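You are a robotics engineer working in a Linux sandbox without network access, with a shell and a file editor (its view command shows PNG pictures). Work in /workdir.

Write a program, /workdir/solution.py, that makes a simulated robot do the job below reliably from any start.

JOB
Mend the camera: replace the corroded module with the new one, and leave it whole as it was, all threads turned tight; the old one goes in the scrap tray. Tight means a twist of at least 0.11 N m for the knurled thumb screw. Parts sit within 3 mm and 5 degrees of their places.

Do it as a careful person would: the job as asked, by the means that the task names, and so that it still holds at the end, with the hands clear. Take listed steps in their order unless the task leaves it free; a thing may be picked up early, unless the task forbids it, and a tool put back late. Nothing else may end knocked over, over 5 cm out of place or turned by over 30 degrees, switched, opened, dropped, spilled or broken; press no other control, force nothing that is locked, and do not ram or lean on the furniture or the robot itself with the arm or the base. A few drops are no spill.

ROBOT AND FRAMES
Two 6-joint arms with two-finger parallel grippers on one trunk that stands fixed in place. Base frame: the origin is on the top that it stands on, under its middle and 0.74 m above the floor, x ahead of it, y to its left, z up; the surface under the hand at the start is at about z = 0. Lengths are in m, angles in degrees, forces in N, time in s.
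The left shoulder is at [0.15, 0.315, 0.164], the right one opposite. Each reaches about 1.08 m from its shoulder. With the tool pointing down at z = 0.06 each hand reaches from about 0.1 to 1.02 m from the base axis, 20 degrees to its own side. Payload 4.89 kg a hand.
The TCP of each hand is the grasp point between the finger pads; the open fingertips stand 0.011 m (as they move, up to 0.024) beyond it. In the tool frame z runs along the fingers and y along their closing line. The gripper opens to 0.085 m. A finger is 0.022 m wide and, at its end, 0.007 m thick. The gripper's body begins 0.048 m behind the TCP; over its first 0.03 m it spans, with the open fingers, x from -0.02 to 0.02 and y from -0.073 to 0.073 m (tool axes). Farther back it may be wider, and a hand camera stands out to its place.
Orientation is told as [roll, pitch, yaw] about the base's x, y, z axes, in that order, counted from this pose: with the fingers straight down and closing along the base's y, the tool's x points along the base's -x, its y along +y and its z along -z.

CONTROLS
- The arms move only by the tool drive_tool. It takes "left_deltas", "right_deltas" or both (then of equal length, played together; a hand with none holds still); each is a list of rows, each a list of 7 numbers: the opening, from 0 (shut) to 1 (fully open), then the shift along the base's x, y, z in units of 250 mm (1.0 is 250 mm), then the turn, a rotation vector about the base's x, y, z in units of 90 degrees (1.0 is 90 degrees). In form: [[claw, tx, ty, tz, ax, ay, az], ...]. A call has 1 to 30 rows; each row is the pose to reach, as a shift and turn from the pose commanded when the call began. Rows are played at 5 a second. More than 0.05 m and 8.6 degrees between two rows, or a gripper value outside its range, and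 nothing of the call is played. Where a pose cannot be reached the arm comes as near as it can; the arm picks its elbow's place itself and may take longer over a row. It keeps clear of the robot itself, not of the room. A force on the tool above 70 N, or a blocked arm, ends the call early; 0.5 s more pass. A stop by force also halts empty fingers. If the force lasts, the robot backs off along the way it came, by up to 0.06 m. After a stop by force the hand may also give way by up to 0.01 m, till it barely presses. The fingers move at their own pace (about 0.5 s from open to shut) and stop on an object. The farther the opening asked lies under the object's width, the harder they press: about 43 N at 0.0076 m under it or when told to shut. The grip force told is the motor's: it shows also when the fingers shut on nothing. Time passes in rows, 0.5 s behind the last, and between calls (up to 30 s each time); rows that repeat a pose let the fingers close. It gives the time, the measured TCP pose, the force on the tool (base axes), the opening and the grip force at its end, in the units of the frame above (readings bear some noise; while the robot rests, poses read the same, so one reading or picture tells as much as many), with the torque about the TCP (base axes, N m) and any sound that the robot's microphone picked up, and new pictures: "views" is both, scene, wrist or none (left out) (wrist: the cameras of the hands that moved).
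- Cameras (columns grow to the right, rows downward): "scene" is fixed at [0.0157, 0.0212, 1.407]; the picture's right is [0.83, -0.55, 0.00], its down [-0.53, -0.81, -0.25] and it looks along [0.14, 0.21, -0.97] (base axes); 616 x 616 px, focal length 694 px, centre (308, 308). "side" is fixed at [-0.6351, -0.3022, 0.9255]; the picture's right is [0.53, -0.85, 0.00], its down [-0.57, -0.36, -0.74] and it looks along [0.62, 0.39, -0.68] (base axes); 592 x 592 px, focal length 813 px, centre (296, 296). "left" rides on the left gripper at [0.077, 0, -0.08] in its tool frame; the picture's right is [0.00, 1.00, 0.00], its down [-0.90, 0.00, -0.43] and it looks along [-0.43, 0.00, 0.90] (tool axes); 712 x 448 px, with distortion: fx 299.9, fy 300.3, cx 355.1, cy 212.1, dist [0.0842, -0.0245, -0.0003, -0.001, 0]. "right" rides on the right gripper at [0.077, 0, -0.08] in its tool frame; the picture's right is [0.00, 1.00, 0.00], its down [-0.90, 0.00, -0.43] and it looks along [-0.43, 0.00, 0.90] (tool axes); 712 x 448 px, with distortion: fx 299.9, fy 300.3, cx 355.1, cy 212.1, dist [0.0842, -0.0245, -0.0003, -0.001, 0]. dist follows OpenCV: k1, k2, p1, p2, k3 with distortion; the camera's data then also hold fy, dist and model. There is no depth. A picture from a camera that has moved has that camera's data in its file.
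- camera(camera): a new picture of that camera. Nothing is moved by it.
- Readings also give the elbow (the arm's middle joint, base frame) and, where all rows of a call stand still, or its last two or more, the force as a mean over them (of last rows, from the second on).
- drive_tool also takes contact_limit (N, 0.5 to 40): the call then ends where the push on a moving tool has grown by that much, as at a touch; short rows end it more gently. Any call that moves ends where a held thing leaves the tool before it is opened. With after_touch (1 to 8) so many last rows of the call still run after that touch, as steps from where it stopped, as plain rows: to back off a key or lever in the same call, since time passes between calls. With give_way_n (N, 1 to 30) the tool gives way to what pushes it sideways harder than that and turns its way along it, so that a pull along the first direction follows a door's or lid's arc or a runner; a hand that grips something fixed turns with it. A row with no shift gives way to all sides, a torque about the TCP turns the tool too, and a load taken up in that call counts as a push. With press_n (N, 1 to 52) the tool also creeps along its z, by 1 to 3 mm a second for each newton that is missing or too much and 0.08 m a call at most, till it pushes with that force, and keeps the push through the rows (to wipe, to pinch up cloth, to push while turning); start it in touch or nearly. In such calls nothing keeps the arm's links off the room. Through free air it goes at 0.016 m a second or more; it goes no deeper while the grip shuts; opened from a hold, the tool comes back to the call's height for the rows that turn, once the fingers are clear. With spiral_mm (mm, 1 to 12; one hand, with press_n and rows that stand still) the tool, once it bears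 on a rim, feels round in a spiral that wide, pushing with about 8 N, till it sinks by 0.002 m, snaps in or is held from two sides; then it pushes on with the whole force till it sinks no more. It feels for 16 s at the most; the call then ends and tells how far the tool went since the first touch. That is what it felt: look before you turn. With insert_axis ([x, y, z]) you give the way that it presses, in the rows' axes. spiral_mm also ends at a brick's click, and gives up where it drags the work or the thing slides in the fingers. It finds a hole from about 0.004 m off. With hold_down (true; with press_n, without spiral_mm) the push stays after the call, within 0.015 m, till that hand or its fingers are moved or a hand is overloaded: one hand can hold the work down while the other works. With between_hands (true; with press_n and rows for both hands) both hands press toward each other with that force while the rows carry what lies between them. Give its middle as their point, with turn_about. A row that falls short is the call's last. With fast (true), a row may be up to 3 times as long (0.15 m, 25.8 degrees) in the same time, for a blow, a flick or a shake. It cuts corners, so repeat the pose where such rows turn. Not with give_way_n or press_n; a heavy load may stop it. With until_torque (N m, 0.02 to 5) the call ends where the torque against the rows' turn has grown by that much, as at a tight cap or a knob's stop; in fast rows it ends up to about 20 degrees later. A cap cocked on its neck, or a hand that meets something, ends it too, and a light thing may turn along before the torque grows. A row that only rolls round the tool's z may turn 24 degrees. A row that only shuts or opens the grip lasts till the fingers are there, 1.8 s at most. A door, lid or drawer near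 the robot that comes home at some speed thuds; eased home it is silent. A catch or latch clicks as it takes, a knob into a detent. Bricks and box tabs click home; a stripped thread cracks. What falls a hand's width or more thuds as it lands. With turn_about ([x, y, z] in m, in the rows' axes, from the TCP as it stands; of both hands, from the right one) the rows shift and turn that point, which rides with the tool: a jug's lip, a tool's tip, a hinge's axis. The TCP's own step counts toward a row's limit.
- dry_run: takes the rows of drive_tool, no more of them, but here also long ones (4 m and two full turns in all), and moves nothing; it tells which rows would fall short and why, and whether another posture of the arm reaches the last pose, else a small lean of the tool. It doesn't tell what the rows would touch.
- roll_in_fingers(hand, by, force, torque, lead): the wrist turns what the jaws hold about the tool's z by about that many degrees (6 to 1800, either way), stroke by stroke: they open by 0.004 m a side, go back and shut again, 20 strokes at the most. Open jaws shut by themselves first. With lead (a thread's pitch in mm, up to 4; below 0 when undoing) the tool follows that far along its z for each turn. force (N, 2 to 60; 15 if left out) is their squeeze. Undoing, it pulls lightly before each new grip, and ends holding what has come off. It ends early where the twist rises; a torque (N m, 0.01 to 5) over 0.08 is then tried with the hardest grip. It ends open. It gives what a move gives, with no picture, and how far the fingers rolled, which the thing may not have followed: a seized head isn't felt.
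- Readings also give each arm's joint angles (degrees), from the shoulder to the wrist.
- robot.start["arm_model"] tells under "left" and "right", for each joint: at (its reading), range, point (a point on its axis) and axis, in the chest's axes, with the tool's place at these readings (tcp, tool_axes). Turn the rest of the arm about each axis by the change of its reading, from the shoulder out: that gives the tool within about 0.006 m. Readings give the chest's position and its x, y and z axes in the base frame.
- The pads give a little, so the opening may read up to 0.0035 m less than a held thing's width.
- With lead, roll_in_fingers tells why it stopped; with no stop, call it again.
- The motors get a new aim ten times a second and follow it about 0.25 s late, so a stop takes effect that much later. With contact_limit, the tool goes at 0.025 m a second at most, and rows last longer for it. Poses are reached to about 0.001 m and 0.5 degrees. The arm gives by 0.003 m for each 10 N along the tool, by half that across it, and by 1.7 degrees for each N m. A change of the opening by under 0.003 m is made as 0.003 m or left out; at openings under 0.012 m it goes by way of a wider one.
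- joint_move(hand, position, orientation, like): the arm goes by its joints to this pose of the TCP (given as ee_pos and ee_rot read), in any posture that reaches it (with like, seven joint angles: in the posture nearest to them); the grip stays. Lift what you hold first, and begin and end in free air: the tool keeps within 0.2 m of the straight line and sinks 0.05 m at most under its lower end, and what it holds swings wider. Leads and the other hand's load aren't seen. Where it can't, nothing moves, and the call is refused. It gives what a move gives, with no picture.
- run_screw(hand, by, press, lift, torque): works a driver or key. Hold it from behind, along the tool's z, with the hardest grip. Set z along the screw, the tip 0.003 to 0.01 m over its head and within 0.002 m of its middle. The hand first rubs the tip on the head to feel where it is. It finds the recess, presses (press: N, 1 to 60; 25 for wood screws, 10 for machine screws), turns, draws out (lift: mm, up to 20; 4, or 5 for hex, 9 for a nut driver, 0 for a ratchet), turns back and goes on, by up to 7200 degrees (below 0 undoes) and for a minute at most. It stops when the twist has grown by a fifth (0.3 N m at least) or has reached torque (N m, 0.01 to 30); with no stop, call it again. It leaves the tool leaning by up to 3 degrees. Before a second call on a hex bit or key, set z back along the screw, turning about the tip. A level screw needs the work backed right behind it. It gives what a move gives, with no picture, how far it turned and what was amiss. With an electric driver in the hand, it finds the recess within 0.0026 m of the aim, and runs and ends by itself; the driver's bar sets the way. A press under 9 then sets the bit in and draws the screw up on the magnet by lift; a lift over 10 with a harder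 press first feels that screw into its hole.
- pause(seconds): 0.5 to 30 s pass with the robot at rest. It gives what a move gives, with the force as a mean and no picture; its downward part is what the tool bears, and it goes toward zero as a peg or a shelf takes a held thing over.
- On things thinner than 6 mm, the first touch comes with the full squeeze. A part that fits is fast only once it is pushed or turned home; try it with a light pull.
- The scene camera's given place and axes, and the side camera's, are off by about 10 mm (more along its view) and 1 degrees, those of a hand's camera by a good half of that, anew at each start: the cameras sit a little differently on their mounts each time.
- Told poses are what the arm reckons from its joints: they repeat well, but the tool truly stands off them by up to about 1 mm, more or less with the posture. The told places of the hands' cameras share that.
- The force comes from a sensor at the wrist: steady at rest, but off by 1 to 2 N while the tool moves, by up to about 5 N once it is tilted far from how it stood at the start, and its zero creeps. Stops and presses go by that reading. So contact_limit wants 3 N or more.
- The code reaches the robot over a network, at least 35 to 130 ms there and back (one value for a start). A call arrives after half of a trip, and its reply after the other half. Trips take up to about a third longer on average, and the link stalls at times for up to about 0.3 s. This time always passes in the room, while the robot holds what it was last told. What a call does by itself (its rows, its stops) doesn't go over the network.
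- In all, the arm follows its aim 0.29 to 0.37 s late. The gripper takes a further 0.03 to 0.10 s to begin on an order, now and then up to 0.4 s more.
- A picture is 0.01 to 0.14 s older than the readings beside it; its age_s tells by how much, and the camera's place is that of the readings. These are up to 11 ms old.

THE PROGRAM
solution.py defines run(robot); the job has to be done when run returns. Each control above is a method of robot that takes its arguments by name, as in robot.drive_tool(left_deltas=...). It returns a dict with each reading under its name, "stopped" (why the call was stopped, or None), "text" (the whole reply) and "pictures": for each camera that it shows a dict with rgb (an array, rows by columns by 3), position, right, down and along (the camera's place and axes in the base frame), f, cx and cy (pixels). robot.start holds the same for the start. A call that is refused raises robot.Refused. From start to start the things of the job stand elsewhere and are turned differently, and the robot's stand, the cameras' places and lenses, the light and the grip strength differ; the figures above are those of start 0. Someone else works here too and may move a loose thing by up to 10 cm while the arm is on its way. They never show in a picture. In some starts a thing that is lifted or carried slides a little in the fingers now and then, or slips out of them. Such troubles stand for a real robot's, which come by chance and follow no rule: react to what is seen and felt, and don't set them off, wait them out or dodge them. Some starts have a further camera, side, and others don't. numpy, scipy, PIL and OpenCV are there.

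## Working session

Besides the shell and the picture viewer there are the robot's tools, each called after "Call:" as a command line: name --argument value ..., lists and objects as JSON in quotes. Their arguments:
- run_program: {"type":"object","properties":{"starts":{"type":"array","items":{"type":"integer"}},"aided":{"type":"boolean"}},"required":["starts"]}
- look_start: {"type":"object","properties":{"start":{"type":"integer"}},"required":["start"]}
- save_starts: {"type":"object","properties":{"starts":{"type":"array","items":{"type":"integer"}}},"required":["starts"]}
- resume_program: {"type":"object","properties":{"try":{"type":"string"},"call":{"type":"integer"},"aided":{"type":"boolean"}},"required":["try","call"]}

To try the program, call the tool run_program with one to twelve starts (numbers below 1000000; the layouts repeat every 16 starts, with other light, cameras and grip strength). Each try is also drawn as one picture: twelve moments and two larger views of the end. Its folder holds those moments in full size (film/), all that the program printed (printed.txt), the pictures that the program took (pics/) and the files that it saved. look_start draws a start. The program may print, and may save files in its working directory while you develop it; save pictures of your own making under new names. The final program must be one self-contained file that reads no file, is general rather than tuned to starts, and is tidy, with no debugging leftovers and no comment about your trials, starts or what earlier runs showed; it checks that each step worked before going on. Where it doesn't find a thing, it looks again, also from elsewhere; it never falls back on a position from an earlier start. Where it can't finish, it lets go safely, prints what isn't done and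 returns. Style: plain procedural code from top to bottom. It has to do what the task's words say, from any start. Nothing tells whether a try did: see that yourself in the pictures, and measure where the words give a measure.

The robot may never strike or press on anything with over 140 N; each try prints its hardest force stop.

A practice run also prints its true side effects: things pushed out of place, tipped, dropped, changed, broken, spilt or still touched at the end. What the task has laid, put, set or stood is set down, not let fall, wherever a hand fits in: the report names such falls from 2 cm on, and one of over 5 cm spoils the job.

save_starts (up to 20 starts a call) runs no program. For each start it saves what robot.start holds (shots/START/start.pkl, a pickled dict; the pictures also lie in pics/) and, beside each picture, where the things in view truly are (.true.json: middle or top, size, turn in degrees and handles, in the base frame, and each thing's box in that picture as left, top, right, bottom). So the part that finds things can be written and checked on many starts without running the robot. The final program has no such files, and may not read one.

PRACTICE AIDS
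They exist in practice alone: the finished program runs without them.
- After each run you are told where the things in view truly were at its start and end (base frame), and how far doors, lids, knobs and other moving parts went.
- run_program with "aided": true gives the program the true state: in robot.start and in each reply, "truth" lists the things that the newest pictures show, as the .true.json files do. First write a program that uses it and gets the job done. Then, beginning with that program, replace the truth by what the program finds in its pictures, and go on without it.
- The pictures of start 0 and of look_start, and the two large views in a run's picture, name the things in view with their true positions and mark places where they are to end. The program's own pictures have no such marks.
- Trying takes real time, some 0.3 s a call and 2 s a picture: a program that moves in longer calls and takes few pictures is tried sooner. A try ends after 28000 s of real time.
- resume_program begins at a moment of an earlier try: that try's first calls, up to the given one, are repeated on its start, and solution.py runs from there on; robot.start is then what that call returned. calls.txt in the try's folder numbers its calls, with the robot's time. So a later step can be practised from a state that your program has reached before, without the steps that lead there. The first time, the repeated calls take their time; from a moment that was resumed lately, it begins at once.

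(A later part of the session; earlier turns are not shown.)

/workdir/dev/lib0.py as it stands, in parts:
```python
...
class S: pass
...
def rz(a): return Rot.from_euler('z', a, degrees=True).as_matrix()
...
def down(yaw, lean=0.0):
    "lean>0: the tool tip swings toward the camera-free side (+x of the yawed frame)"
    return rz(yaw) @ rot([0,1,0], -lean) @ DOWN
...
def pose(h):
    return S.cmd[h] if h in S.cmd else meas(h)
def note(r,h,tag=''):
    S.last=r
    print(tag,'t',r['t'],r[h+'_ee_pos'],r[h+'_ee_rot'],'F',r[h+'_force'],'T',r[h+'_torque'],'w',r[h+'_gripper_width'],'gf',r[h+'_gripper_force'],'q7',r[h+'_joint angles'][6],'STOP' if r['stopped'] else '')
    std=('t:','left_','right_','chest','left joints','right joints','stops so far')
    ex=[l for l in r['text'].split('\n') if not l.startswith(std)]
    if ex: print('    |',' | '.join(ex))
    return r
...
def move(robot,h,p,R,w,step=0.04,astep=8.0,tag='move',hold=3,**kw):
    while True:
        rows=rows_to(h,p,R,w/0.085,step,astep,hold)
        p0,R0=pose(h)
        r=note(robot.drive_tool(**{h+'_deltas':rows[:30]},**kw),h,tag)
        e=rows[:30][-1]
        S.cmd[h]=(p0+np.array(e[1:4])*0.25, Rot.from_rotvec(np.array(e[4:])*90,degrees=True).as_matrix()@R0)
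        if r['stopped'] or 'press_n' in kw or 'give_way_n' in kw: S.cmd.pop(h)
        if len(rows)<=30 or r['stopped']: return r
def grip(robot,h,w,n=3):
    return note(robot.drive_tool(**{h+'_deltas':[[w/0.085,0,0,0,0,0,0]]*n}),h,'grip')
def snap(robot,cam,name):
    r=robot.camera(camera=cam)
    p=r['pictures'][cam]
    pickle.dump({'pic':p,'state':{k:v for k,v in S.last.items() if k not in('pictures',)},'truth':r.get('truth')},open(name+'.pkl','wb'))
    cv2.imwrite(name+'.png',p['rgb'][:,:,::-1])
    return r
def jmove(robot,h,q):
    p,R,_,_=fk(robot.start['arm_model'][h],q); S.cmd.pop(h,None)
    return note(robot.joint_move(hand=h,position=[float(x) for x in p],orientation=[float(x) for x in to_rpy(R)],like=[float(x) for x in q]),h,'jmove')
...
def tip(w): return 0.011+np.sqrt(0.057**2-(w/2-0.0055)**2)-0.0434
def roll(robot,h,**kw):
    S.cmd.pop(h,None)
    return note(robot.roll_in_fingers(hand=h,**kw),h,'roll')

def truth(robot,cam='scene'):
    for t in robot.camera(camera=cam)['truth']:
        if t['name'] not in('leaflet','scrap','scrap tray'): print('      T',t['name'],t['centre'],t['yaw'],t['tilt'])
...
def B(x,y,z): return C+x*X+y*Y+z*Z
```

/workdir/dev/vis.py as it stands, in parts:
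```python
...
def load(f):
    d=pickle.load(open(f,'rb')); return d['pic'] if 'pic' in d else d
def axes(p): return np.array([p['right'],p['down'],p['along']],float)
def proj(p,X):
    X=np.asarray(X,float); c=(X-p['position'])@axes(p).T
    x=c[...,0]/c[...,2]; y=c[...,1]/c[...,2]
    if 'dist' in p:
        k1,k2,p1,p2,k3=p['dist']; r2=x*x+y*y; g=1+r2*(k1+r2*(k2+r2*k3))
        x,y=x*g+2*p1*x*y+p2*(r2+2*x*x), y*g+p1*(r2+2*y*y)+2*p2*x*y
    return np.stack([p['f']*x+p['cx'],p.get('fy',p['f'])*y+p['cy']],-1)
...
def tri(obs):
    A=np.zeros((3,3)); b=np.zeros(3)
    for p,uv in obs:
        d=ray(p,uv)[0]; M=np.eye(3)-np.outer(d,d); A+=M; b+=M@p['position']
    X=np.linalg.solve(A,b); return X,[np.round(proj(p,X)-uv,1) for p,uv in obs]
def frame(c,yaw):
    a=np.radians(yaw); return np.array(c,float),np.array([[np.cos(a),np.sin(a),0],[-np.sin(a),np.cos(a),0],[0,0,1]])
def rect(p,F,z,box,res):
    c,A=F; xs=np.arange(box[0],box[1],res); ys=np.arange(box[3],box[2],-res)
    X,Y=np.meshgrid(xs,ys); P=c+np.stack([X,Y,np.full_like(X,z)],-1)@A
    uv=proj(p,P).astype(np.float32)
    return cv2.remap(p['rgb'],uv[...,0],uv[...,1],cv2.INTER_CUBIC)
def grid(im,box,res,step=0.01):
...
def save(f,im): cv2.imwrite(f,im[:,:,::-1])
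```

View /tmp/a.png

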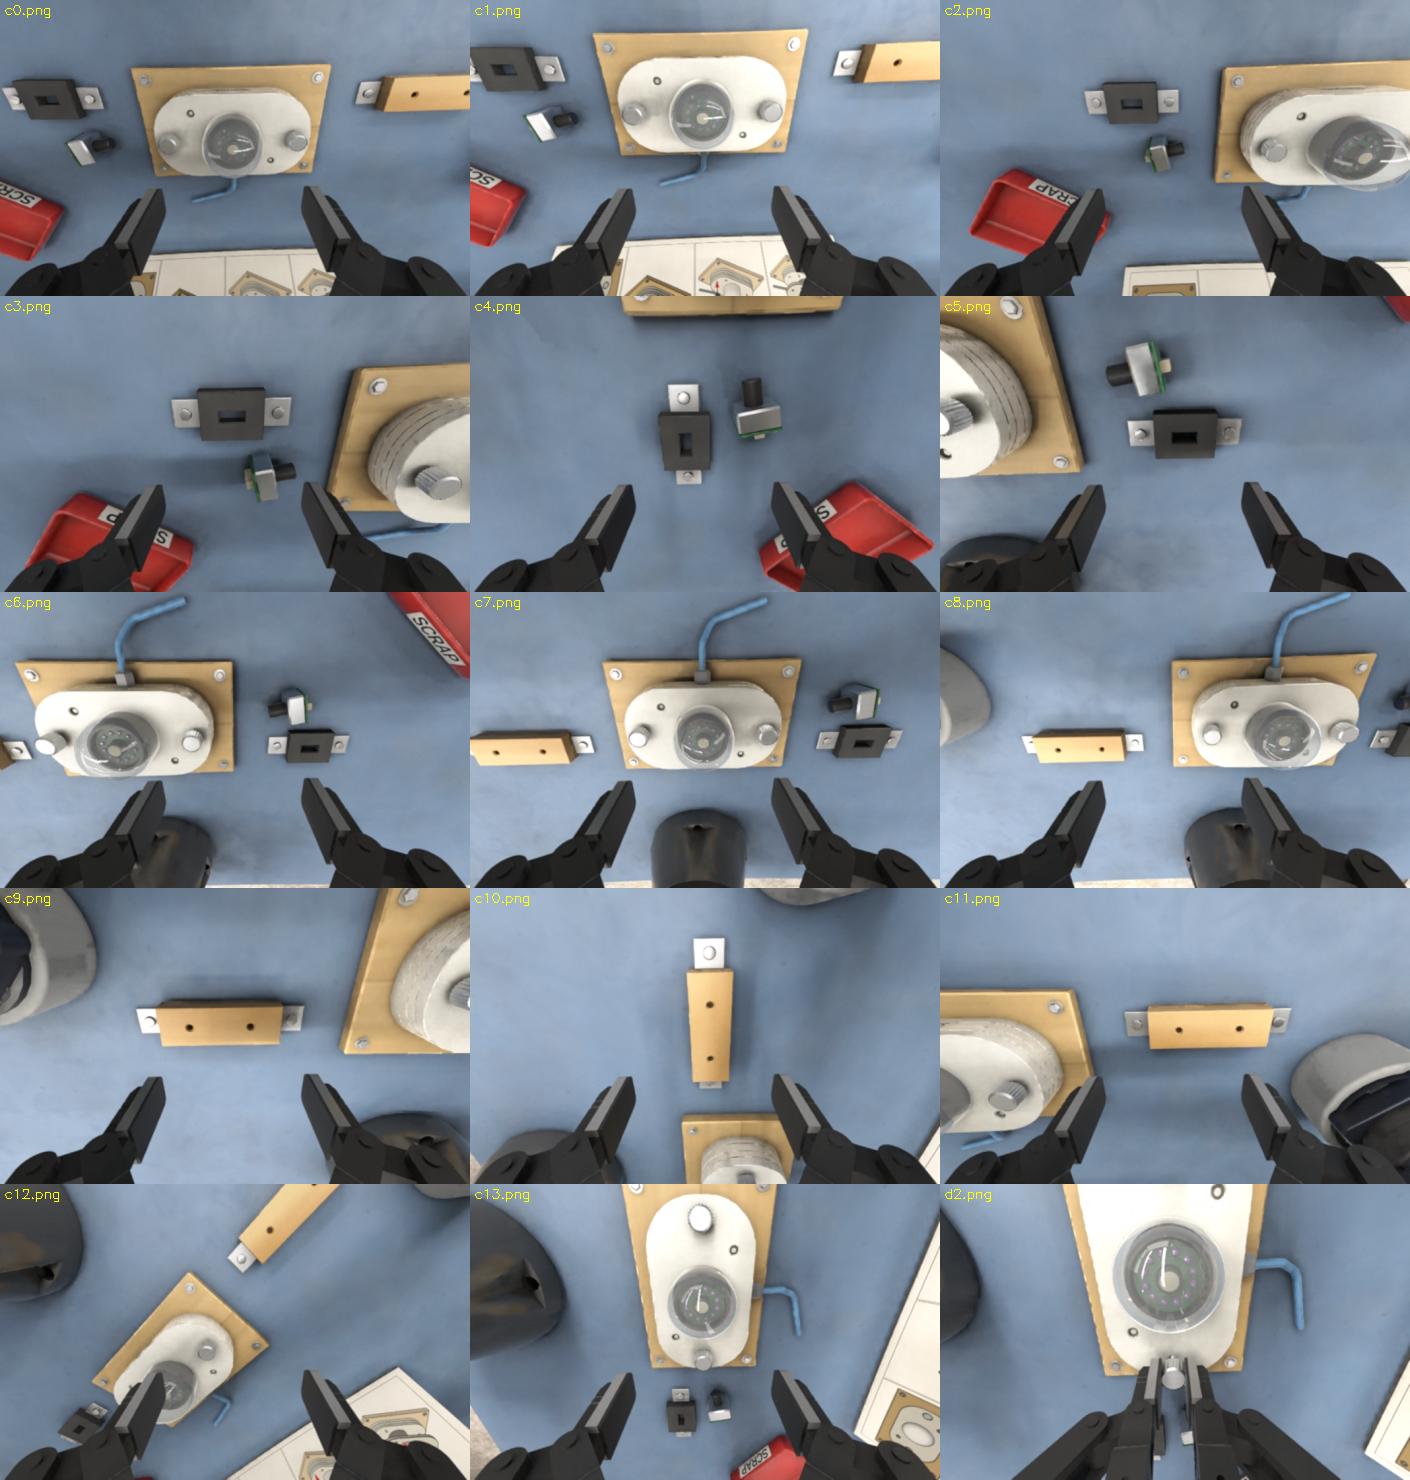

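```bash
cd /workdir/dev; cat >> vis.py <<'EOF'
from scipy.spatial.transform import Rotation as Rot
def fix(p,m):
    "m: shift (3, camera axes) and turn (3, camera axes)"
    A=axes(p); U,_,V=np.linalg.svd(A); A=U@V
    q=dict(p); q['position']=p['position']+m[:3]@A
    A2=Rot.from_rotvec(m[3:]).as_matrix().T@A
    q['right'],q['down'],q['along']=A2
    return q
EOF
cat > ba.py <<'EOF'
from vis import *
from scipy.optimize import least_squares
r='../runs/004_start1/'
P=[load(r+f'c{k}.pkl') for k in range(14)]
pts={'pinA':{0:(271,160),1:(743,135),6:(74,711),7:(661,707),8:(1235,705),12:(213,1372),13:(734,1250)},
'pinB':{0:(191,113),1:(657,81),2:(1302,117),6:(175,760),7:(746,753),8:(1319,751),13:(676,1337)},
'h1':{7:(496,751),8:(1058,750),9:(189,1027),10:(710,1005),11:(1240,1028)},
'h2':{0:(415,94),1:(897,62),7:(542,751),8:(1102,749),9:(250,1027),10:(710,1058),11:(1179,1030),12:(270,1230)}}
obs=[]
for i,(n,d) in enumerate(pts.items()):
    for k,(x,y) in d.items():
        u=np.array([(x-470*(k%3)+.5)/.66-.5,(y-296*(k//3)+.5)/.66-.5])
        g=P[k]['rgb'][...,0].astype(float)
        for it in range(3):
            x0,y0=np.round(u).astype(int); R=9
            w=g[y0-R:y0+R+1,x0-R:x0+R+1]; bg=np.percentile(w,70); m=(w<bg*0.8).astype(np.uint8)
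            cs,_=cv2.findContours(cv2.resize(bg*0.8-w,None,fx=8,fy=8,interpolation=cv2.INTER_CUBIC).__gt__(0).astype(np.uint8),0,1)
            c=max(cs,key=cv2.contourArea); M=cv2.moments(cv2.convexHull(c))
            u=np.array([x0-R+(M['m10']/M['m00']+.5)/8-.5,y0-R+(M['m01']/M['m00']+.5)/8-.5])
        obs.append((i,k,u))
X0=np.array([tri([(P[k],u) for j,k,u in obs if j==i])[0] for i in range(4)])
def res(v):
    Q=[fix(p,v[:6]) for p in P]; X=v[6:].reshape(-1,3)
    return np.r_[np.concatenate([proj(Q[k],X[i])-u for i,k,u in obs]),v[:3]/0.005*0.5,v[3:6]/0.01*0.5,(X[2,2]-X[3,2])/0.0002,(X[0,2]-X[1,2])/0.0002]
s=least_squares(res,np.r_[np.zeros(6),X0.ravel()],x_scale=0.001)
print(np.round(s.x[:3]*1000,2),np.round(np.degrees(s.x[3:6]),2),np.round(s.fun,1))
print(np.sqrt(np.diag(np.linalg.inv(s.jac.T@s.jac)))*500)
c,A=frame([.225,-.27,0],-45)
print(np.round((s.x[6:].reshape(-1,3)-c)@A.T*1000,2))
np.save('m1.npy',s.x[:6])
EOF
python3 ba.py
```

```text
Traceback (most recent call last):
  File "/workdir/dev/ba.py", line 18, in <module>
    c=max(cs,key=cv2.contourArea); M=cv2.moments(cv2.convexHull(c))
ValueError: max() iterable argument is empty
```

```bash
cd /workdir/dev; sed -i 's/bg\*0.8-w/(bg*0.6+0.4*w.min())-w/' ba.py; python3 ba.py
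```

```text
[ 2.56 -3.1  -3.04] [ 1.25 -0.43  1.24] [  0.8   0.    0.2  -1.1  -0.5   0.3   0.2  -0.4   2.2  -0.8  -0.2   2.
  -1.   -1.7  -2.4   2.2  -3.2   2.1   0.4   0.8   1.4  -1.9   3.4  -2.4
 -12.1   9.3   2.6   2.2   0.2   0.8   0.4   0.9   0.5  -2.    0.5  -0.8
   0.2  -1.3   2.5  -1.3   1.4  -1.8   0.3   0.    0.5  -0.    1.3  -3.1
   1.6   0.7  -1.2  -0.5   0.3   0.2   0.3  -0.3  -0.3   1.1  -0.4   1.1
   0.5  -0.4]
[0.21570741 2.16995198 4.4764534  2.36572847 0.91835731 0.79155252
 0.13244041 0.12710848 4.96398137 0.12319671 0.13158335 4.96369511
 0.16168068 0.15433395 4.95748706 0.13132522 0.13042089 4.95760686]
[[ -39.15   26.21   38.48]
 [  41.73  -25.65   38.56]
 [-233.92  -33.06   13.81]
 [-184.07  -32.76   13.71]]
```

```bash
cd /workdir/dev; cat >> ba.py <<'EOF'
ims=[]
for i,k,u in obs:
    x0,y0=np.round(u).astype(int); im=cv2.resize(P[k]['rgb'][y0-15:y0+16,x0-15:x0+16],None,fx=4,fy=4,interpolation=cv2.INTER_CUBIC)
    cv2.circle(im,tuple(np.round((u-[x0-15,y0-15]+.5)*4-.5).astype(int)),2,(255,0,0),-1); cv2.putText(im,f'{i} c{k}',(0,12),0,.4,(0,0,255)); ims.append(im)
while len(ims)%9: ims.append(ims[0]*0)
save('/tmp/a.png',np.vstack([np.hstack(ims[i:i+9]) for i in range(0,len(ims),9)]))
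EOF
python3 ba.py >/dev/null
```

```text
(no output)
```

View /tmp/a.png

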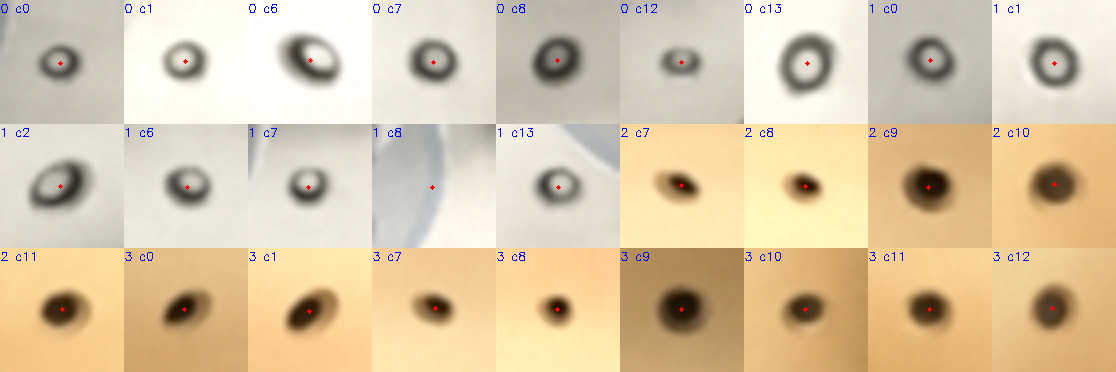

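```bash
cd /workdir/dev; sed -i 's/,8:(1319,751)//' ba.py; python3 ba.py; python3 -c "
from vis import *
r='../runs/004_start1/'; m=np.load('m1.npy')
P=[fix(load(r+f'c{k}.pkl'),m) for k in range(14)]
F=frame([.225,-.27,0],-45)
box=(-.11,.11,-.075,.075); res=0.00032
save('/tmp/a.png',np.vstack([np.hstack([grid(rect(P[k],F,z,box,res),box,res) for k in ks]) for z,ks in ((0.04,(1,7)),(0.012,(1,7)),(0.057,(0,13)))]))
"
```

```text
[ 1.44 -7.05 -3.76] [ 0.41 -0.03  1.03] [ 0.2  0.1 -0.  -0.1  0.1 -0.1 -0.2 -0.2  0.1  0.2  0.2  0.4 -0.4  0.
  0.1 -0.1 -0.3  0.1  0.4 -0.2  0.3 -0.3 -0.2 -0.4 -0.2  0.2 -0.2 -0.3
 -0.   0.2  0.1  0.  -0.   0.2  0.2 -0.   0.2 -0.2 -0.4  0.   0.1 -0.3
 -0.2  0.1 -0.3  0.1 -0.1  0.3  0.1 -0.2  0.3  0.1  0.1 -0.7 -0.4  0.4
 -0.   0.9 -0.1 -0. ]
[0.22463777 2.17788776 4.47791537 2.52196525 0.96357178 0.85059075
 0.1355356  0.1306355  4.96605041 0.14074647 0.13913585 4.96584266
 0.16594173 0.15771225 4.95928281 0.13652395 0.1338746  4.9594141 ]
[[ -39.7    26.52   36.4 ]
 [  40.32  -27.52   36.41]
 [-234.69  -33.45   12.12]
 [-184.79  -33.55   12.13]]
```

View /tmp/a.png

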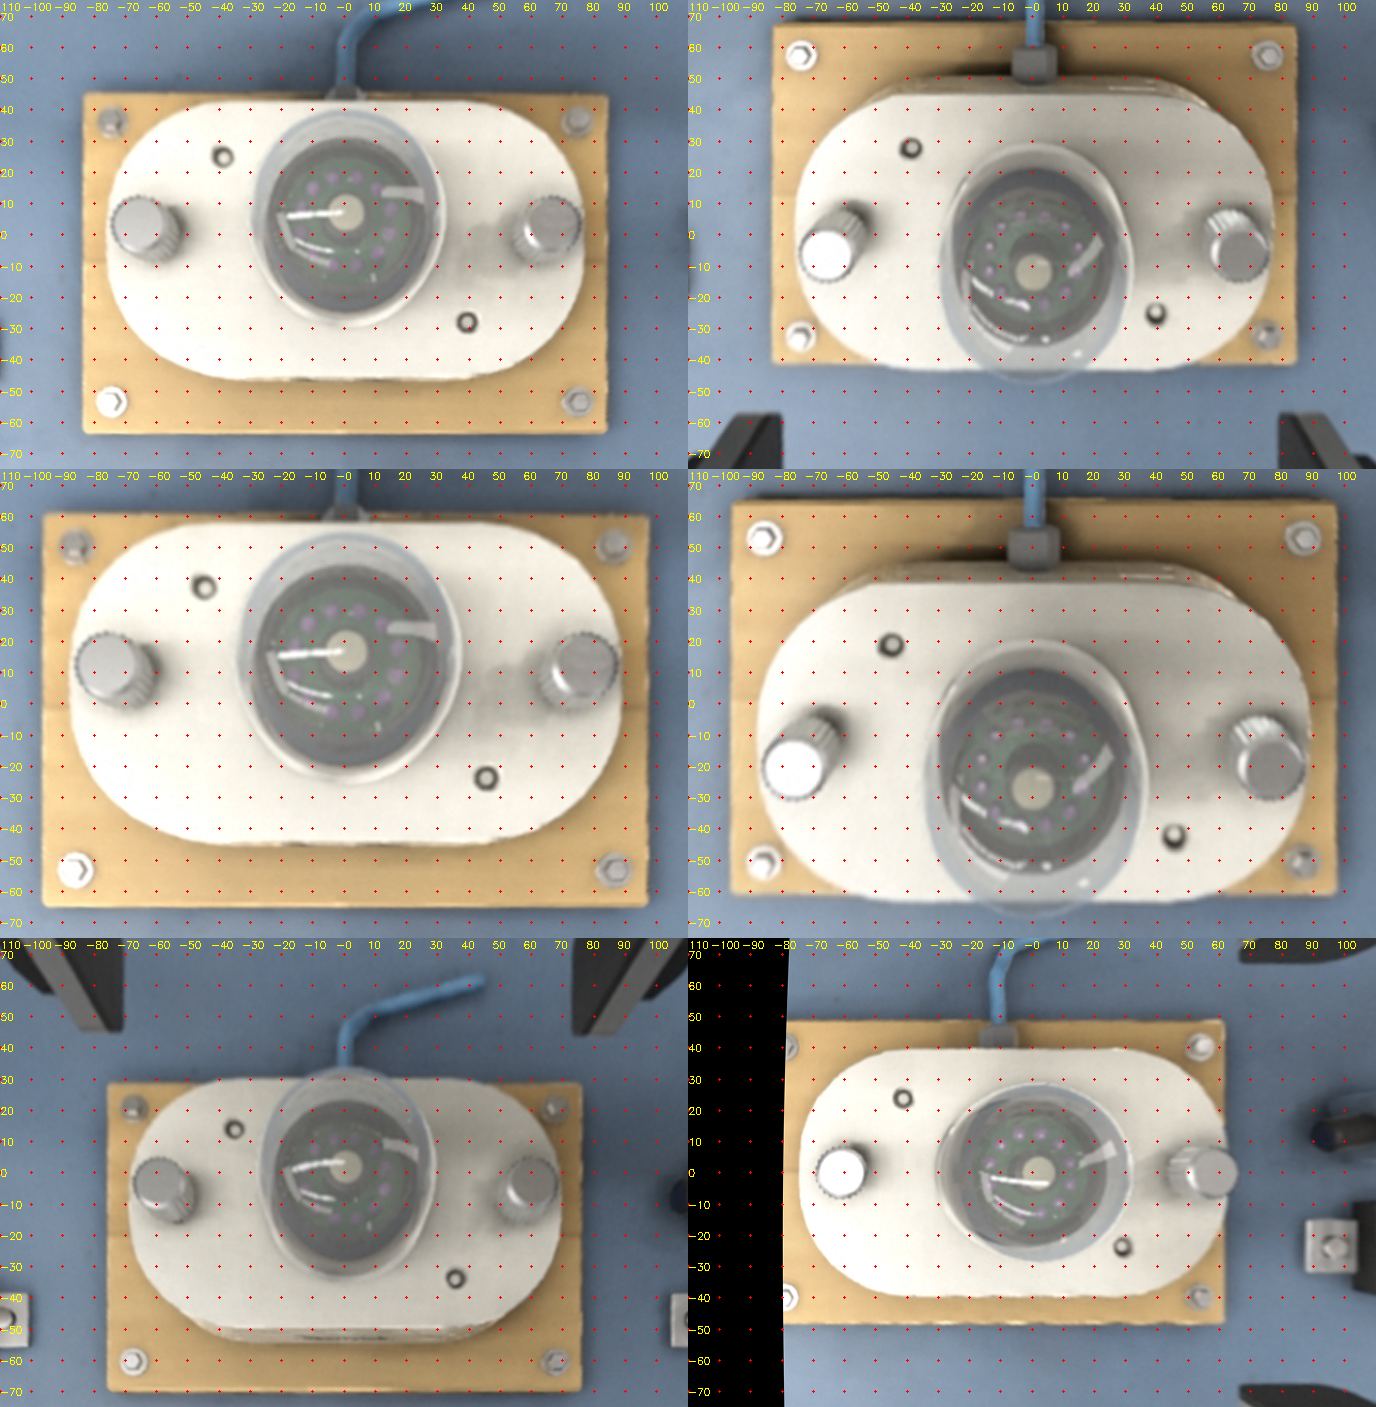

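```bash
cd /workdir/dev; cat > e4.py <<'EOF'
def twist(robot,h,deg,dz,w,**kw):
    n=int(np.ceil(abs(deg)/22)); p0,R0=pose(h)
    rows=[[w/0.085,0,0,dz*k/n/0.25,0,0,deg*k/n/90] for k in range(1,n+1)]
    r=note(robot.drive_tool(**{h+'_deltas':rows},**kw),h,'twist')
    S.cmd[h]=(p0+[0,0,dz],rz(deg)@R0)
    if r['stopped']: S.cmd.pop(h)
    return r
def run(robot):
    S.last=robot.start
    h='left'
    jmove(robot,'right',[-150,-20,0,90,70,90,-100])
    p,R=pose(h)
    move(robot,h,p+[0,0,0.03],R,0.085)
    move(robot,h,[0.27,-0.22,0.33],down(0),0.085)
    for sx,hx in ((0.062,-0.185),(-0.062,-0.235)):
        move(robot,h,B(sx,-0.0005,0.14),down(-45),0.026)
        move(robot,h,B(sx,-0.0005,0.085),down(-45),0.026)
        move(robot,h,B(sx,-0.0005,0.0695),down(-45),0.026,contact_limit=6)
        twist(robot,h,-135,0,0.026)
        for i in range(6):
            grip(robot,h,0.011,1)
            twist(robot,h,270,0.0007*0.75,0.011)
            grip(robot,h,0.026,1)
            twist(robot,h,-270 if i<5 else -135,0,0.026)
        r=roll(robot,h,by=-1080,force=30,lead=-0.7)
        truth(robot,h)
        p,R=pose(h)
        move(robot,h,p+[0,0,0.02],R,0.008)
        move(robot,h,B(sx,0,0.14),down(-45),0.008)
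        snap(robot,h,f'd{hx}')
        move(robot,h,B(hx,-0.0335,0.14),down(-45),0.008)
        move(robot,h,B(hx,-0.0335,0.07),down(-45),0.008)
        snap(robot,h,f'e{hx}')
        move(robot,h,B(hx,-0.0335,0.043),down(-45),0.008,contact_limit=4,step=0.002)
        grip(robot,h,0.026)
        truth(robot,h)
        move(robot,h,B(hx,-0.0335,0.14),down(-45),0.026)
    move(robot,h,B(0,0,0.14),down(-45),0.085)
    snap(robot,h,'f0')
EOF
cat lib0.py e4.py > ../solution.py
```

```text
(no output)
```

Call:
run_program --starts '[1]' --aided true

```text
start 1: the program ran to its end; ended at 269 s after 85 calls; force stops 0; side effects: none; picture: runs/005_start1/film.png
truly, at the start (base frame, m): infrared lamp ring middle [0.225, -0.27, 0.053], turned -45.0 degrees; lens shroud middle [0.225, -0.27, 0.046], turned -45.0 degrees; dome cover middle [0.225, -0.27, 0.062], turned -45.0 degrees; new module middle [0.35, -0.369, 0.015], turned 146.0 degrees; knurled thumb screw middle [0.181, -0.226, 0.043], turned -45.0 degrees; knurled thumb screw middle [0.269, -0.314, 0.043], turned -45.0 degrees; corroded module middle [0.225, -0.27, 0.045], turned -45.0 degrees; scrap top [0.53, -0.409, 0.004], turned -83.0 degrees; leaflet middle [0.457, -0.058, 0.133], turned -44.0 degrees
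truly, at the end (base frame, m): infrared lamp ring middle [0.225, -0.27, 0.053], turned -45.0 degrees; lens shroud middle [0.225, -0.27, 0.046], turned -45.0 degrees; dome cover middle [0.225, -0.27, 0.062], turned -45.0 degrees; new module middle [0.35, -0.369, 0.015], turned 146.0 degrees; knurled thumb screw middle [0.035, -0.127, 0.021], turned -45.0 degrees; knurled thumb screw middle [0.071, -0.163, 0.021], turned -45.0 degrees; corroded module middle [0.225, -0.27, 0.045], turned -45.0 degrees; scrap top [0.53, -0.409, 0.004], turned -83.0 degrees; leaflet middle [0.457, -0.058, 0.133], turned -44.0 degrees; scrap tray middle [0.53, -0.409, 0.013], turned -83.0 degrees
ist t 195.6 [0.1808, -0.2263, 0.0725] [-0.1, 0.1, 90.0] F [-0.2, 0.0, 0.2] T [0.04, -0.01, -0.02] w 0.0169 gf 27.5 q7 157.7 
grip t 196.7 [0.1808, -0.2262, 0.0724] [0.0, 0.1, 90.1] F [0.1, 0.1, 0.1] T [0.0, 0.01, 0.0] w 0.0255 gf 0.0 q7 157.7 
twist t 198.9 [0.1807, -0.2262, 0.0722] [-0.2, 0.0, -45.2] F [-0.1, 0.2, 0.4] T [-0.02, -0.01, -0.01] w 0.0255 gf 0.0 q7 22.4 
roll t 249.5 [0.1802, -0.2259, 0.0789] [-0.4, -0.1, 84.5] F [0.0, -0.5, 0.2] T [0.07, 0.0, -0.01] w 0.0164 gf 45.4 q7 152.3 STOP
    | fingers rolled: -670.0 | strokes: 5 | stopped: it has come off its thread and is still held
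      T infrared lamp ring [0.225, -0.27, 0.053] -45.0 0
      T lens shroud [0.225, -0.27, 0.046] -45.0 0
      T dome cover [0.225, -0.27, 0.062] -45.0 0
      T new module [0.35, -0.369, 0.015] 146.0 90
      T knurled thumb screw [0.181, -0.226, 0.052] 84.0 0
      T knurled thumb screw [0.071, -0.163, 0.021] -45.0 0
      T corroded module [0.225, -0.27, 0.045] -45.0 0
move t 251.1 [0.1804, -0.2256, 0.0987] [-0.4, -0.1, 84.5] F [-0.1, 0.4, -0.3] T [-0.05, 0.0, -0.01] w 0.0164 gf 46.1 q7 152.3 
move t 255.8 [0.1815, -0.226, 0.1399] [0.0, -0.1, -45.0] F [0.0, 0.6, -0.6] T [-0.07, -0.01, 0.0] w 0.0164 gf 45.8 q7 22.6 
move t 258.3 [0.0354, -0.1277, 0.1393] [0.0, -0.1, -45.0] F [0.1, -0.1, 0.3] T [0.02, 0.01, 0.01] w 0.0164 gf 45.6 q7 33.5 
move t 260.0 [0.0355, -0.1277, 0.0695] [0.0, -0.1, -45.0] F [-0.2, 0.0, 0.3] T [0.01, -0.01, 0.01] w 0.0164 gf 45.7 q7 33.5 
move t 262.6 [0.0356, -0.1274, 0.0553] [0.0, -0.1, -45.0] F [-0.2, 0.5, 0.4] T [-0.07, -0.04, 0.01] w 0.0164 gf 45.2 q7 33.5 
    | left hand out of reach, approached as far as the arm can: row 9 (row 9: the arm would meet the robot's body; short by 0.003 m and 0.0 degrees)
grip t 264.2 [0.0356, -0.1274, 0.0552] [0.0, -0.1, -45.0] F [-0.3, 0.6, 0.4] T [-0.08, -0.05, 0.02] w 0.026 gf 0.0 q7 33.5 
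      T infrared lamp ring [0.225, -0.27, 0.053] -45.0 0
      T lens shroud [0.225, -0.27, 0.046] -45.0 0
      T dome cover [0.225, -0.27, 0.062] -45.0 0
      T new module [0.35, -0.369, 0.015] 146.0 90
      T knurled thumb screw [0.035, -0.127, 0.021] -45.0 1
      T knurled thumb screw [0.071, -0.163, 0.021] -45.0 0
      T corroded module [0.225, -0.27, 0.045] -45.0 0
move t 266.2 [0.0356, -0.1275, 0.1527] [0.0, -0.1, -45.0] F [0.0, 0.5, -0.4] T [-0.07, 0.01, -0.01] w 0.026 gf 0.1 q7 33.5 
move t 268.8 [0.2255, -0.27, 0.1525] [0.0, -0.2, -45.0] F [-0.1, 0.2, 0.3] T [-0.03, -0.01, -0.01] w 0.0848 gf 0.0 q7 20.6
```

```bash
cd /workdir/runs/005_start1; grep -v "  T " printed.txt | sed -n '4,14p;31,46p' | cut -c1-170; tail -2 calls.txt
cd /workdir/dev; python3 - <<'EOF'
s=open('lib0.py').read()
s=s.replace("if r['stopped'] or 'press_n' in kw","if r['stopped'] or 'out of reach' in r['text'] or 'press_n' in kw")
e=open('e4.py').read()
s+=e[:e.index('def run')]
open('lib0.py','w').write(s)
EOF
cat > e5.py <<'EOF'
def take(robot,h,x,y,ztip,w,yaw,name,wopen=None,pull=0.05):
    wo=wopen or w+0.016
    z=ztip+tip(w)
    move(robot,h,B(x,y,0.14),down(yaw),wo)
    move(robot,h,B(x,y,z+0.03),down(yaw),wo)
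    move(robot,h,B(x,y,z),down(yaw),wo,contact_limit=6)
    snap(robot,h,name+'_pre')
    grip(robot,h,w-0.008)
    for k in range(4): move(robot,h,B(x,y,z+0.003*(k+1)),down(yaw),w-0.008,hold=0)
    move(robot,h,B(x,y,z+pull),down(yaw),w-0.008,step=0.01)
    move(robot,h,B(x,y,0.16),down(yaw),w-0.008)
    snap(robot,h,name+'_held')
    return z
def put(robot,h,x,y,z,w,yaw,name):
    move(robot,h,B(x,y,0.16),down(yaw),w-0.008)
    move(robot,h,B(x,y,z+0.01),down(yaw),w-0.008)
    move(robot,h,B(x,y,z-0.004),down(yaw),w-0.008,contact_limit=4,step=0.002)
    grip(robot,h,w+0.016)
    move(robot,h,B(x,y,0.11),down(yaw),w+0.016)
    grip(robot,h,0.085)
    snap(robot,h,name+'_put')
    truth(robot,h)
    move(robot,h,B(x,y,0.14),down(yaw),0.085)
def look(robot,h,name,z=0.11):
    for k,(x,y,yaw) in enumerate([(0.05,0,-45),(0,0.05,45),(0,-0.01,-135)]):
        move(robot,h,B(x,y,z),down(yaw),0.085); snap(robot,h,f'{name}{k}')
def run(robot):
    S.last=robot.start
    h='left'
    look(robot,h,'cov',0.12)
    z=take(robot,h,0,-0.0005,0.046,0.058,-45,'cover')
    put(robot,h,-0.2,0.09,z-0.034,0.058,-45,'cover')
    look(robot,h,'shr',0.09)
    z=take(robot,h,0,-0.0005,0.046,0.05,-45,'shroud')
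    put(robot,h,-0.06,0.11,z-0.028,0.05,-45,'shroud')
    look(robot,h,'rin',0.09)
    z=take(robot,h,0,-0.0005,0.047,0.038,-45,'ring')
    put(robot,h,0.12,0.12,z-0.048,0.038,-45,'ring')
    look(robot,h,'mod',0.09)
    z=take(robot,h,0,-0.0005,0.037,0.03,-45,'module')
    truth(robot,h)
    move(robot,h,B(0.05,0,0.09),down(-45),0.022); snap(robot,h,'sock')
EOF
cat lib0.py e5.py > ../solution.py
```

```text
move t 9.2 [0.2685, -0.314, 0.1391] [0.2, 0.1, -44.9] F [0.2, 0.1, 0.0] T [0.0, 0.04, 0.02] w 0.0255 gf 0.1 q7 19.2 
move t 11.0 [0.2686, -0.3143, 0.0846] [0.2, 0.1, -44.9] F [-0.5, 0.0, 0.0] T [0.0, -0.07, 0.02] w 0.0255 gf 0.0 q7 19.2 
move t 12.9 [0.2686, -0.3142, 0.069] [0.2, 0.1, -44.9] F [-0.1, 0.1, 0.5] T [0.0, -0.01, -0.01] w 0.0255 gf 0.1 q7 19.2 
twist t 15.1 [0.2687, -0.3145, 0.0689] [0.2, 0.0, -180.0] F [0.0, 0.2, -0.3] T [-0.02, -0.01, 0.0] w 0.0255 gf 0.1 q7 -116.0 
grip t 16.2 [0.2687, -0.3141, 0.0689] [0.1, 0.0, 180.0] F [0.0, 2.3, 0.3] T [0.03, 0.0, 0.0] w 0.0169 gf 23.4 q7 -116.0 
twist t 19.6 [0.2685, -0.3143, 0.0694] [0.1, 0.0, 89.8] F [0.1, 0.3, 0.1] T [-0.04, -0.04, -0.01] w 0.0169 gf 23.8 q7 153.8 
grip t 20.7 [0.2685, -0.3143, 0.0693] [0.1, 0.0, 89.9] F [0.3, 0.2, -0.4] T [-0.02, 0.04, 0.0] w 0.0255 gf 0.1 q7 153.9 
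twist t 24.1 [0.2685, -0.3139, 0.0696] [-0.2, -0.1, -179.9] F [0.0, 0.2, -0.1] T [-0.02, 0.0, 0.01] w 0.0255 gf 0.0 q7 -115.9 
grip t 25.2 [0.2685, -0.3139, 0.0697] [-0.2, -0.1, -179.9] F [-0.5, -0.1, 0.1] T [0.01, -0.07, 0.0] w 0.0169 gf 27.8 q7 -115.9 
twist t 28.6 [0.2684, -0.3141, 0.0701] [0.0, 0.0, 90.0] F [-0.1, 0.0, -0.1] T [0.01, -0.02, -0.02] w 0.0169 gf 28.0 q7 154.1 
grip t 29.8 [0.2684, -0.3141, 0.0701] [0.0, 0.0, 90.1] F [-0.2, 0.1, -0.2] T [-0.01, -0.03, 0.0] w 0.0255 gf 0.0 q7 154.1 
twist t 68.1 [0.2687, -0.3141, 0.0718] [-0.1, -0.1, -45.0] F [-0.2, 0.1, 0.0] T [0.0, -0.03, 0.0] w 0.0255 gf 0.0 q7 19.0 
roll t 120.2 [0.2683, -0.314, 0.0779] [0.2, 0.1, 84.8] F [-0.2, 0.2, 0.1] T [-0.02, -0.02, -0.01] w 0.0164 gf 46.3 q7 148.8 STOP
    | fingers rolled: -670.0 | strokes: 5 | stopped: it has come off its thread and is still held
move t 121.8 [0.2684, -0.3143, 0.0974] [0.2, 0.1, 84.8] F [0.0, 0.3, -0.5] T [-0.03, -0.01, 0.0] w 0.0164 gf 45.9 q7 148.8 
move t 126.5 [0.2689, -0.3142, 0.1401] [0.0, 0.0, -44.9] F [-0.7, 0.2, -0.4] T [-0.03, -0.1, 0.0] w 0.0164 gf 45.5 q7 19.1 
move t 129.4 [0.0706, -0.163, 0.1396] [0.0, 0.0, -44.9] F [-0.4, 0.3, 0.1] T [-0.06, -0.05, 0.01] w 0.0164 gf 46.0 q7 30.8 
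move t 131.1 [0.0711, -0.1632, 0.0696] [0.0, 0.0, -44.9] F [-0.5, 0.2, 0.2] T [-0.03, -0.08, 0.02] w 0.0164 gf 45.0 q7 30.8 
move t 134.7 [0.0705, -0.1629, 0.0465] [0.0, 0.0, -44.9] F [0.0, 0.3, 1.1] T [-0.04, -0.02, 0.0] w 0.0164 gf 45.5 q7 30.8 STOP
    | stopped in row 14 (left hand): the force on the tool changed by as much as was asked; the commanded pose now lies on the row's line, as far along as the tool got
grip t 136.2 [0.0705, -0.1629, 0.0465] [0.0, 0.0, -44.9] F [-0.5, 0.4, 0.7] T [-0.05, -0.07, 0.0] w 0.026 gf 0.0 q7 30.8 
move t 138.2 [0.0704, -0.1628, 0.1403] [0.0, 0.0, -44.9] F [-0.4, 0.6, -0.1] T [-0.09, -0.05, -0.01] w 0.026 gf 0.1 q7 30.8 
move t 140.4 [0.1806, -0.2262, 0.1404] [0.0, 0.0, -44.9] F [-0.5, -0.1, 0.2] T [0.01, -0.08, 0.0] w 0.026 gf 0.0 q7 22.8 
move t 142.1 [0.1807, -0.2267, 0.0852] [0.0, 0.0, -44.9] F [-0.2, 0.1, 0.2] T [-0.01, -0.04, 0.0] w 0.026 gf 0.0 q7 22.8 
move t 144.1 [0.1807, -0.2266, 0.0698] [0.0, 0.0, -44.9] F [-0.3, 0.1, 0.2] T [-0.02, -0.06, 0.02] w 0.026 gf 0.0 q7 22.8 
twist t 146.2 [0.1808, -0.2267, 0.0697] [-0.1, -0.1, -180.0] F [-0.2, 0.2, 0.6] T [-0.05, -0.02, 0.01] w 0.026 gf 0.0 q7 -112.3 
grip t 147.4 [0.1808, -0.2264, 0.0697] [-0.1, 0.0, -180.0] F [-0.2, 0.0, 0.5] T [0.03, -0.04, 0.01] w 0.0169 gf 27.6 q7 -112.3 
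84 268.8 s drive_tool
85 268.8 s camera
```

Call:
resume_program --try "005_start1" --call 84 --aided true

```text
start 1: the program ran to its end; ended at 422 s after 102 calls; force stops 0; side effects: dc worn is still touched; picture: runs/006_start1/film.png
truly, at the start (base frame, m): infrared lamp ring middle [0.225, -0.27, 0.053], turned -45.0 degrees; lens shroud middle [0.225, -0.27, 0.046], turned -45.0 degrees; dome cover middle [0.225, -0.27, 0.062], turned -45.0 degrees; new module middle [0.35, -0.369, 0.015], turned 146.0 degrees; knurled thumb screw middle [0.181, -0.226, 0.043], turned -45.0 degrees; knurled thumb screw middle [0.269, -0.314, 0.043], turned -45.0 degrees; corroded module middle [0.225, -0.27, 0.045], turned -45.0 degrees; scrap top [0.53, -0.409, 0.004], turned -83.0 degrees; leaflet middle [0.457, -0.058, 0.133], turned -44.0 degrees
truly, at the end (base frame, m): infrared lamp ring middle [0.395, -0.269, 0.005], turned -45.0 degrees; lens shroud middle [0.26, -0.149, 0.018], turned -45.0 degrees; dome cover middle [0.147, -0.065, 0.028], turned -45.0 degrees; new module middle [0.35, -0.369, 0.015], turned 146.0 degrees; knurled thumb screw middle [0.035, -0.127, 0.021], turned -45.0 degrees; knurled thumb screw middle [0.071, -0.163, 0.021], turned -45.0 degrees; corroded module middle [0.261, -0.305, 0.074], turned -45.0 degrees; scrap top [0.53, -0.409, 0.004], turned -83.0 degrees; scrap tray middle [0.53, -0.409, 0.013], turned -83.0 degrees; leaflet middle [0.457, -0.058, 0.133], turned -44.0 degrees
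nurled thumb screw [0.071, -0.163, 0.021] -45.0 0
      T corroded module [0.225, -0.27, 0.045] -45.0 0
move t 391.7 [0.3948, -0.2699, 0.1402] [0.0, 0.2, -45.1] F [0.6, -0.1, -0.1] T [0.01, 0.08, -0.01] w 0.0853 gf 0.0 q7 8.9 
move t 393.9 [0.2602, -0.3051, 0.0899] [0.0, 0.2, -45.1] F [0.4, 0.3, 0.1] T [-0.03, 0.06, 0.0] w 0.0853 gf 0.1 q7 19.2 
move t 397.7 [0.2609, -0.2345, 0.09] [-0.2, 0.1, 45.2] F [0.5, 0.0, 0.5] T [0.01, 0.09, -0.01] w 0.0853 gf 0.0 q7 106.9 
move t 400.4 [0.2453, -0.2499, 0.0901] [0.1, 0.3, 112.1] F [0.7, 0.4, 0.4] T [-0.06, 0.12, 0.0] w 0.0853 gf 0.0 q7 175.5 
    | left hand out of reach, approached as far as the arm can: row 9 (row 9: joint 6 at its end (1 is at the shoulder); short by 0.002 m and 4.0 degrees)
move t 405.8 [0.2249, -0.2704, 0.14] [0.0, 0.0, -44.9] F [0.6, 0.9, 0.1] T [-0.11, 0.11, -0.01] w 0.0463 gf 0.0 q7 20.8 
move t 407.5 [0.2251, -0.2706, 0.0908] [0.0, 0.0, -44.9] F [1.1, 0.0, 0.6] T [0.01, 0.16, 0.01] w 0.0463 gf 0.1 q7 20.8 
move t 410.1 [0.2252, -0.2707, 0.0609] [0.0, 0.0, -44.9] F [0.6, 0.4, 0.9] T [-0.05, 0.1, 0.0] w 0.0463 gf 0.1 q7 20.8 
grip t 411.7 [0.2252, -0.2708, 0.0612] [-0.1, 0.0, -44.9] F [0.4, -0.3, 0.6] T [0.04, 0.06, 0.0] w 0.0299 gf 36.5 q7 20.8 
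move t 412.7 [0.2252, -0.2707, 0.0612] [-0.1, 0.0, -44.9] F [0.9, -1.0, -7.5] T [-0.08, 0.03, 0.01] w 0.0299 gf 36.0 q7 20.8 
move t 413.6 [0.225, -0.2704, 0.0619] [-0.1, 0.0, -44.9] F [0.8, -1.3, -13.8] T [0.01, 0.04, 0.01] w 0.0299 gf 36.7 q7 20.8 
move t 414.6 [0.2251, -0.2709, 0.0704] [-0.1, -0.1, -44.9] F [0.2, -0.2, -0.2] T [0.03, 0.05, 0.0] w 0.0299 gf 35.9 q7 20.8 
    | heard: pop
move t 415.5 [0.225, -0.2706, 0.0728] [-0.1, 0.0, -44.9] F [0.6, 0.2, -0.1] T [-0.02, 0.1, 0.0] w 0.0299 gf 36.2 q7 20.8 
move t 417.6 [0.2252, -0.2704, 0.1107] [-0.1, 0.0, -44.9] F [0.2, 0.2, -0.4] T [-0.02, 0.05, 0.0] w 0.0299 gf 36.5 q7 20.8 
move t 419.4 [0.2251, -0.2703, 0.1603] [-0.1, 0.0, -44.9] F [0.3, 0.4, -0.4] T [-0.06, 0.06, -0.01] w 0.0299 gf 36.4 q7 20.8 
      T infrared lamp ring [0.395, -0.269, 0.005] -45.0 0
      T lens shroud [0.26, -0.149, 0.018] -45.0 0
      T dome cover [0.147, -0.065, 0.028] -45.0 0
      T new module [0.35, -0.369, 0.015] 146.0 90
      T knurled thumb screw [0.035, -0.127, 0.021] -45.0 1
      T knurled thumb screw [0.071, -0.163, 0.021] -45.0 0
      T corroded module [0.225, -0.27, 0.144] -45.0 0
move t 421.5 [0.2607, -0.3053, 0.0896] [-0.1, 0.0, -44.9] F [0.1, 0.4, 0.6] T [-0.06, 0.02, 0.01] w 0.0299 gf 35.6 q7 19.4
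```

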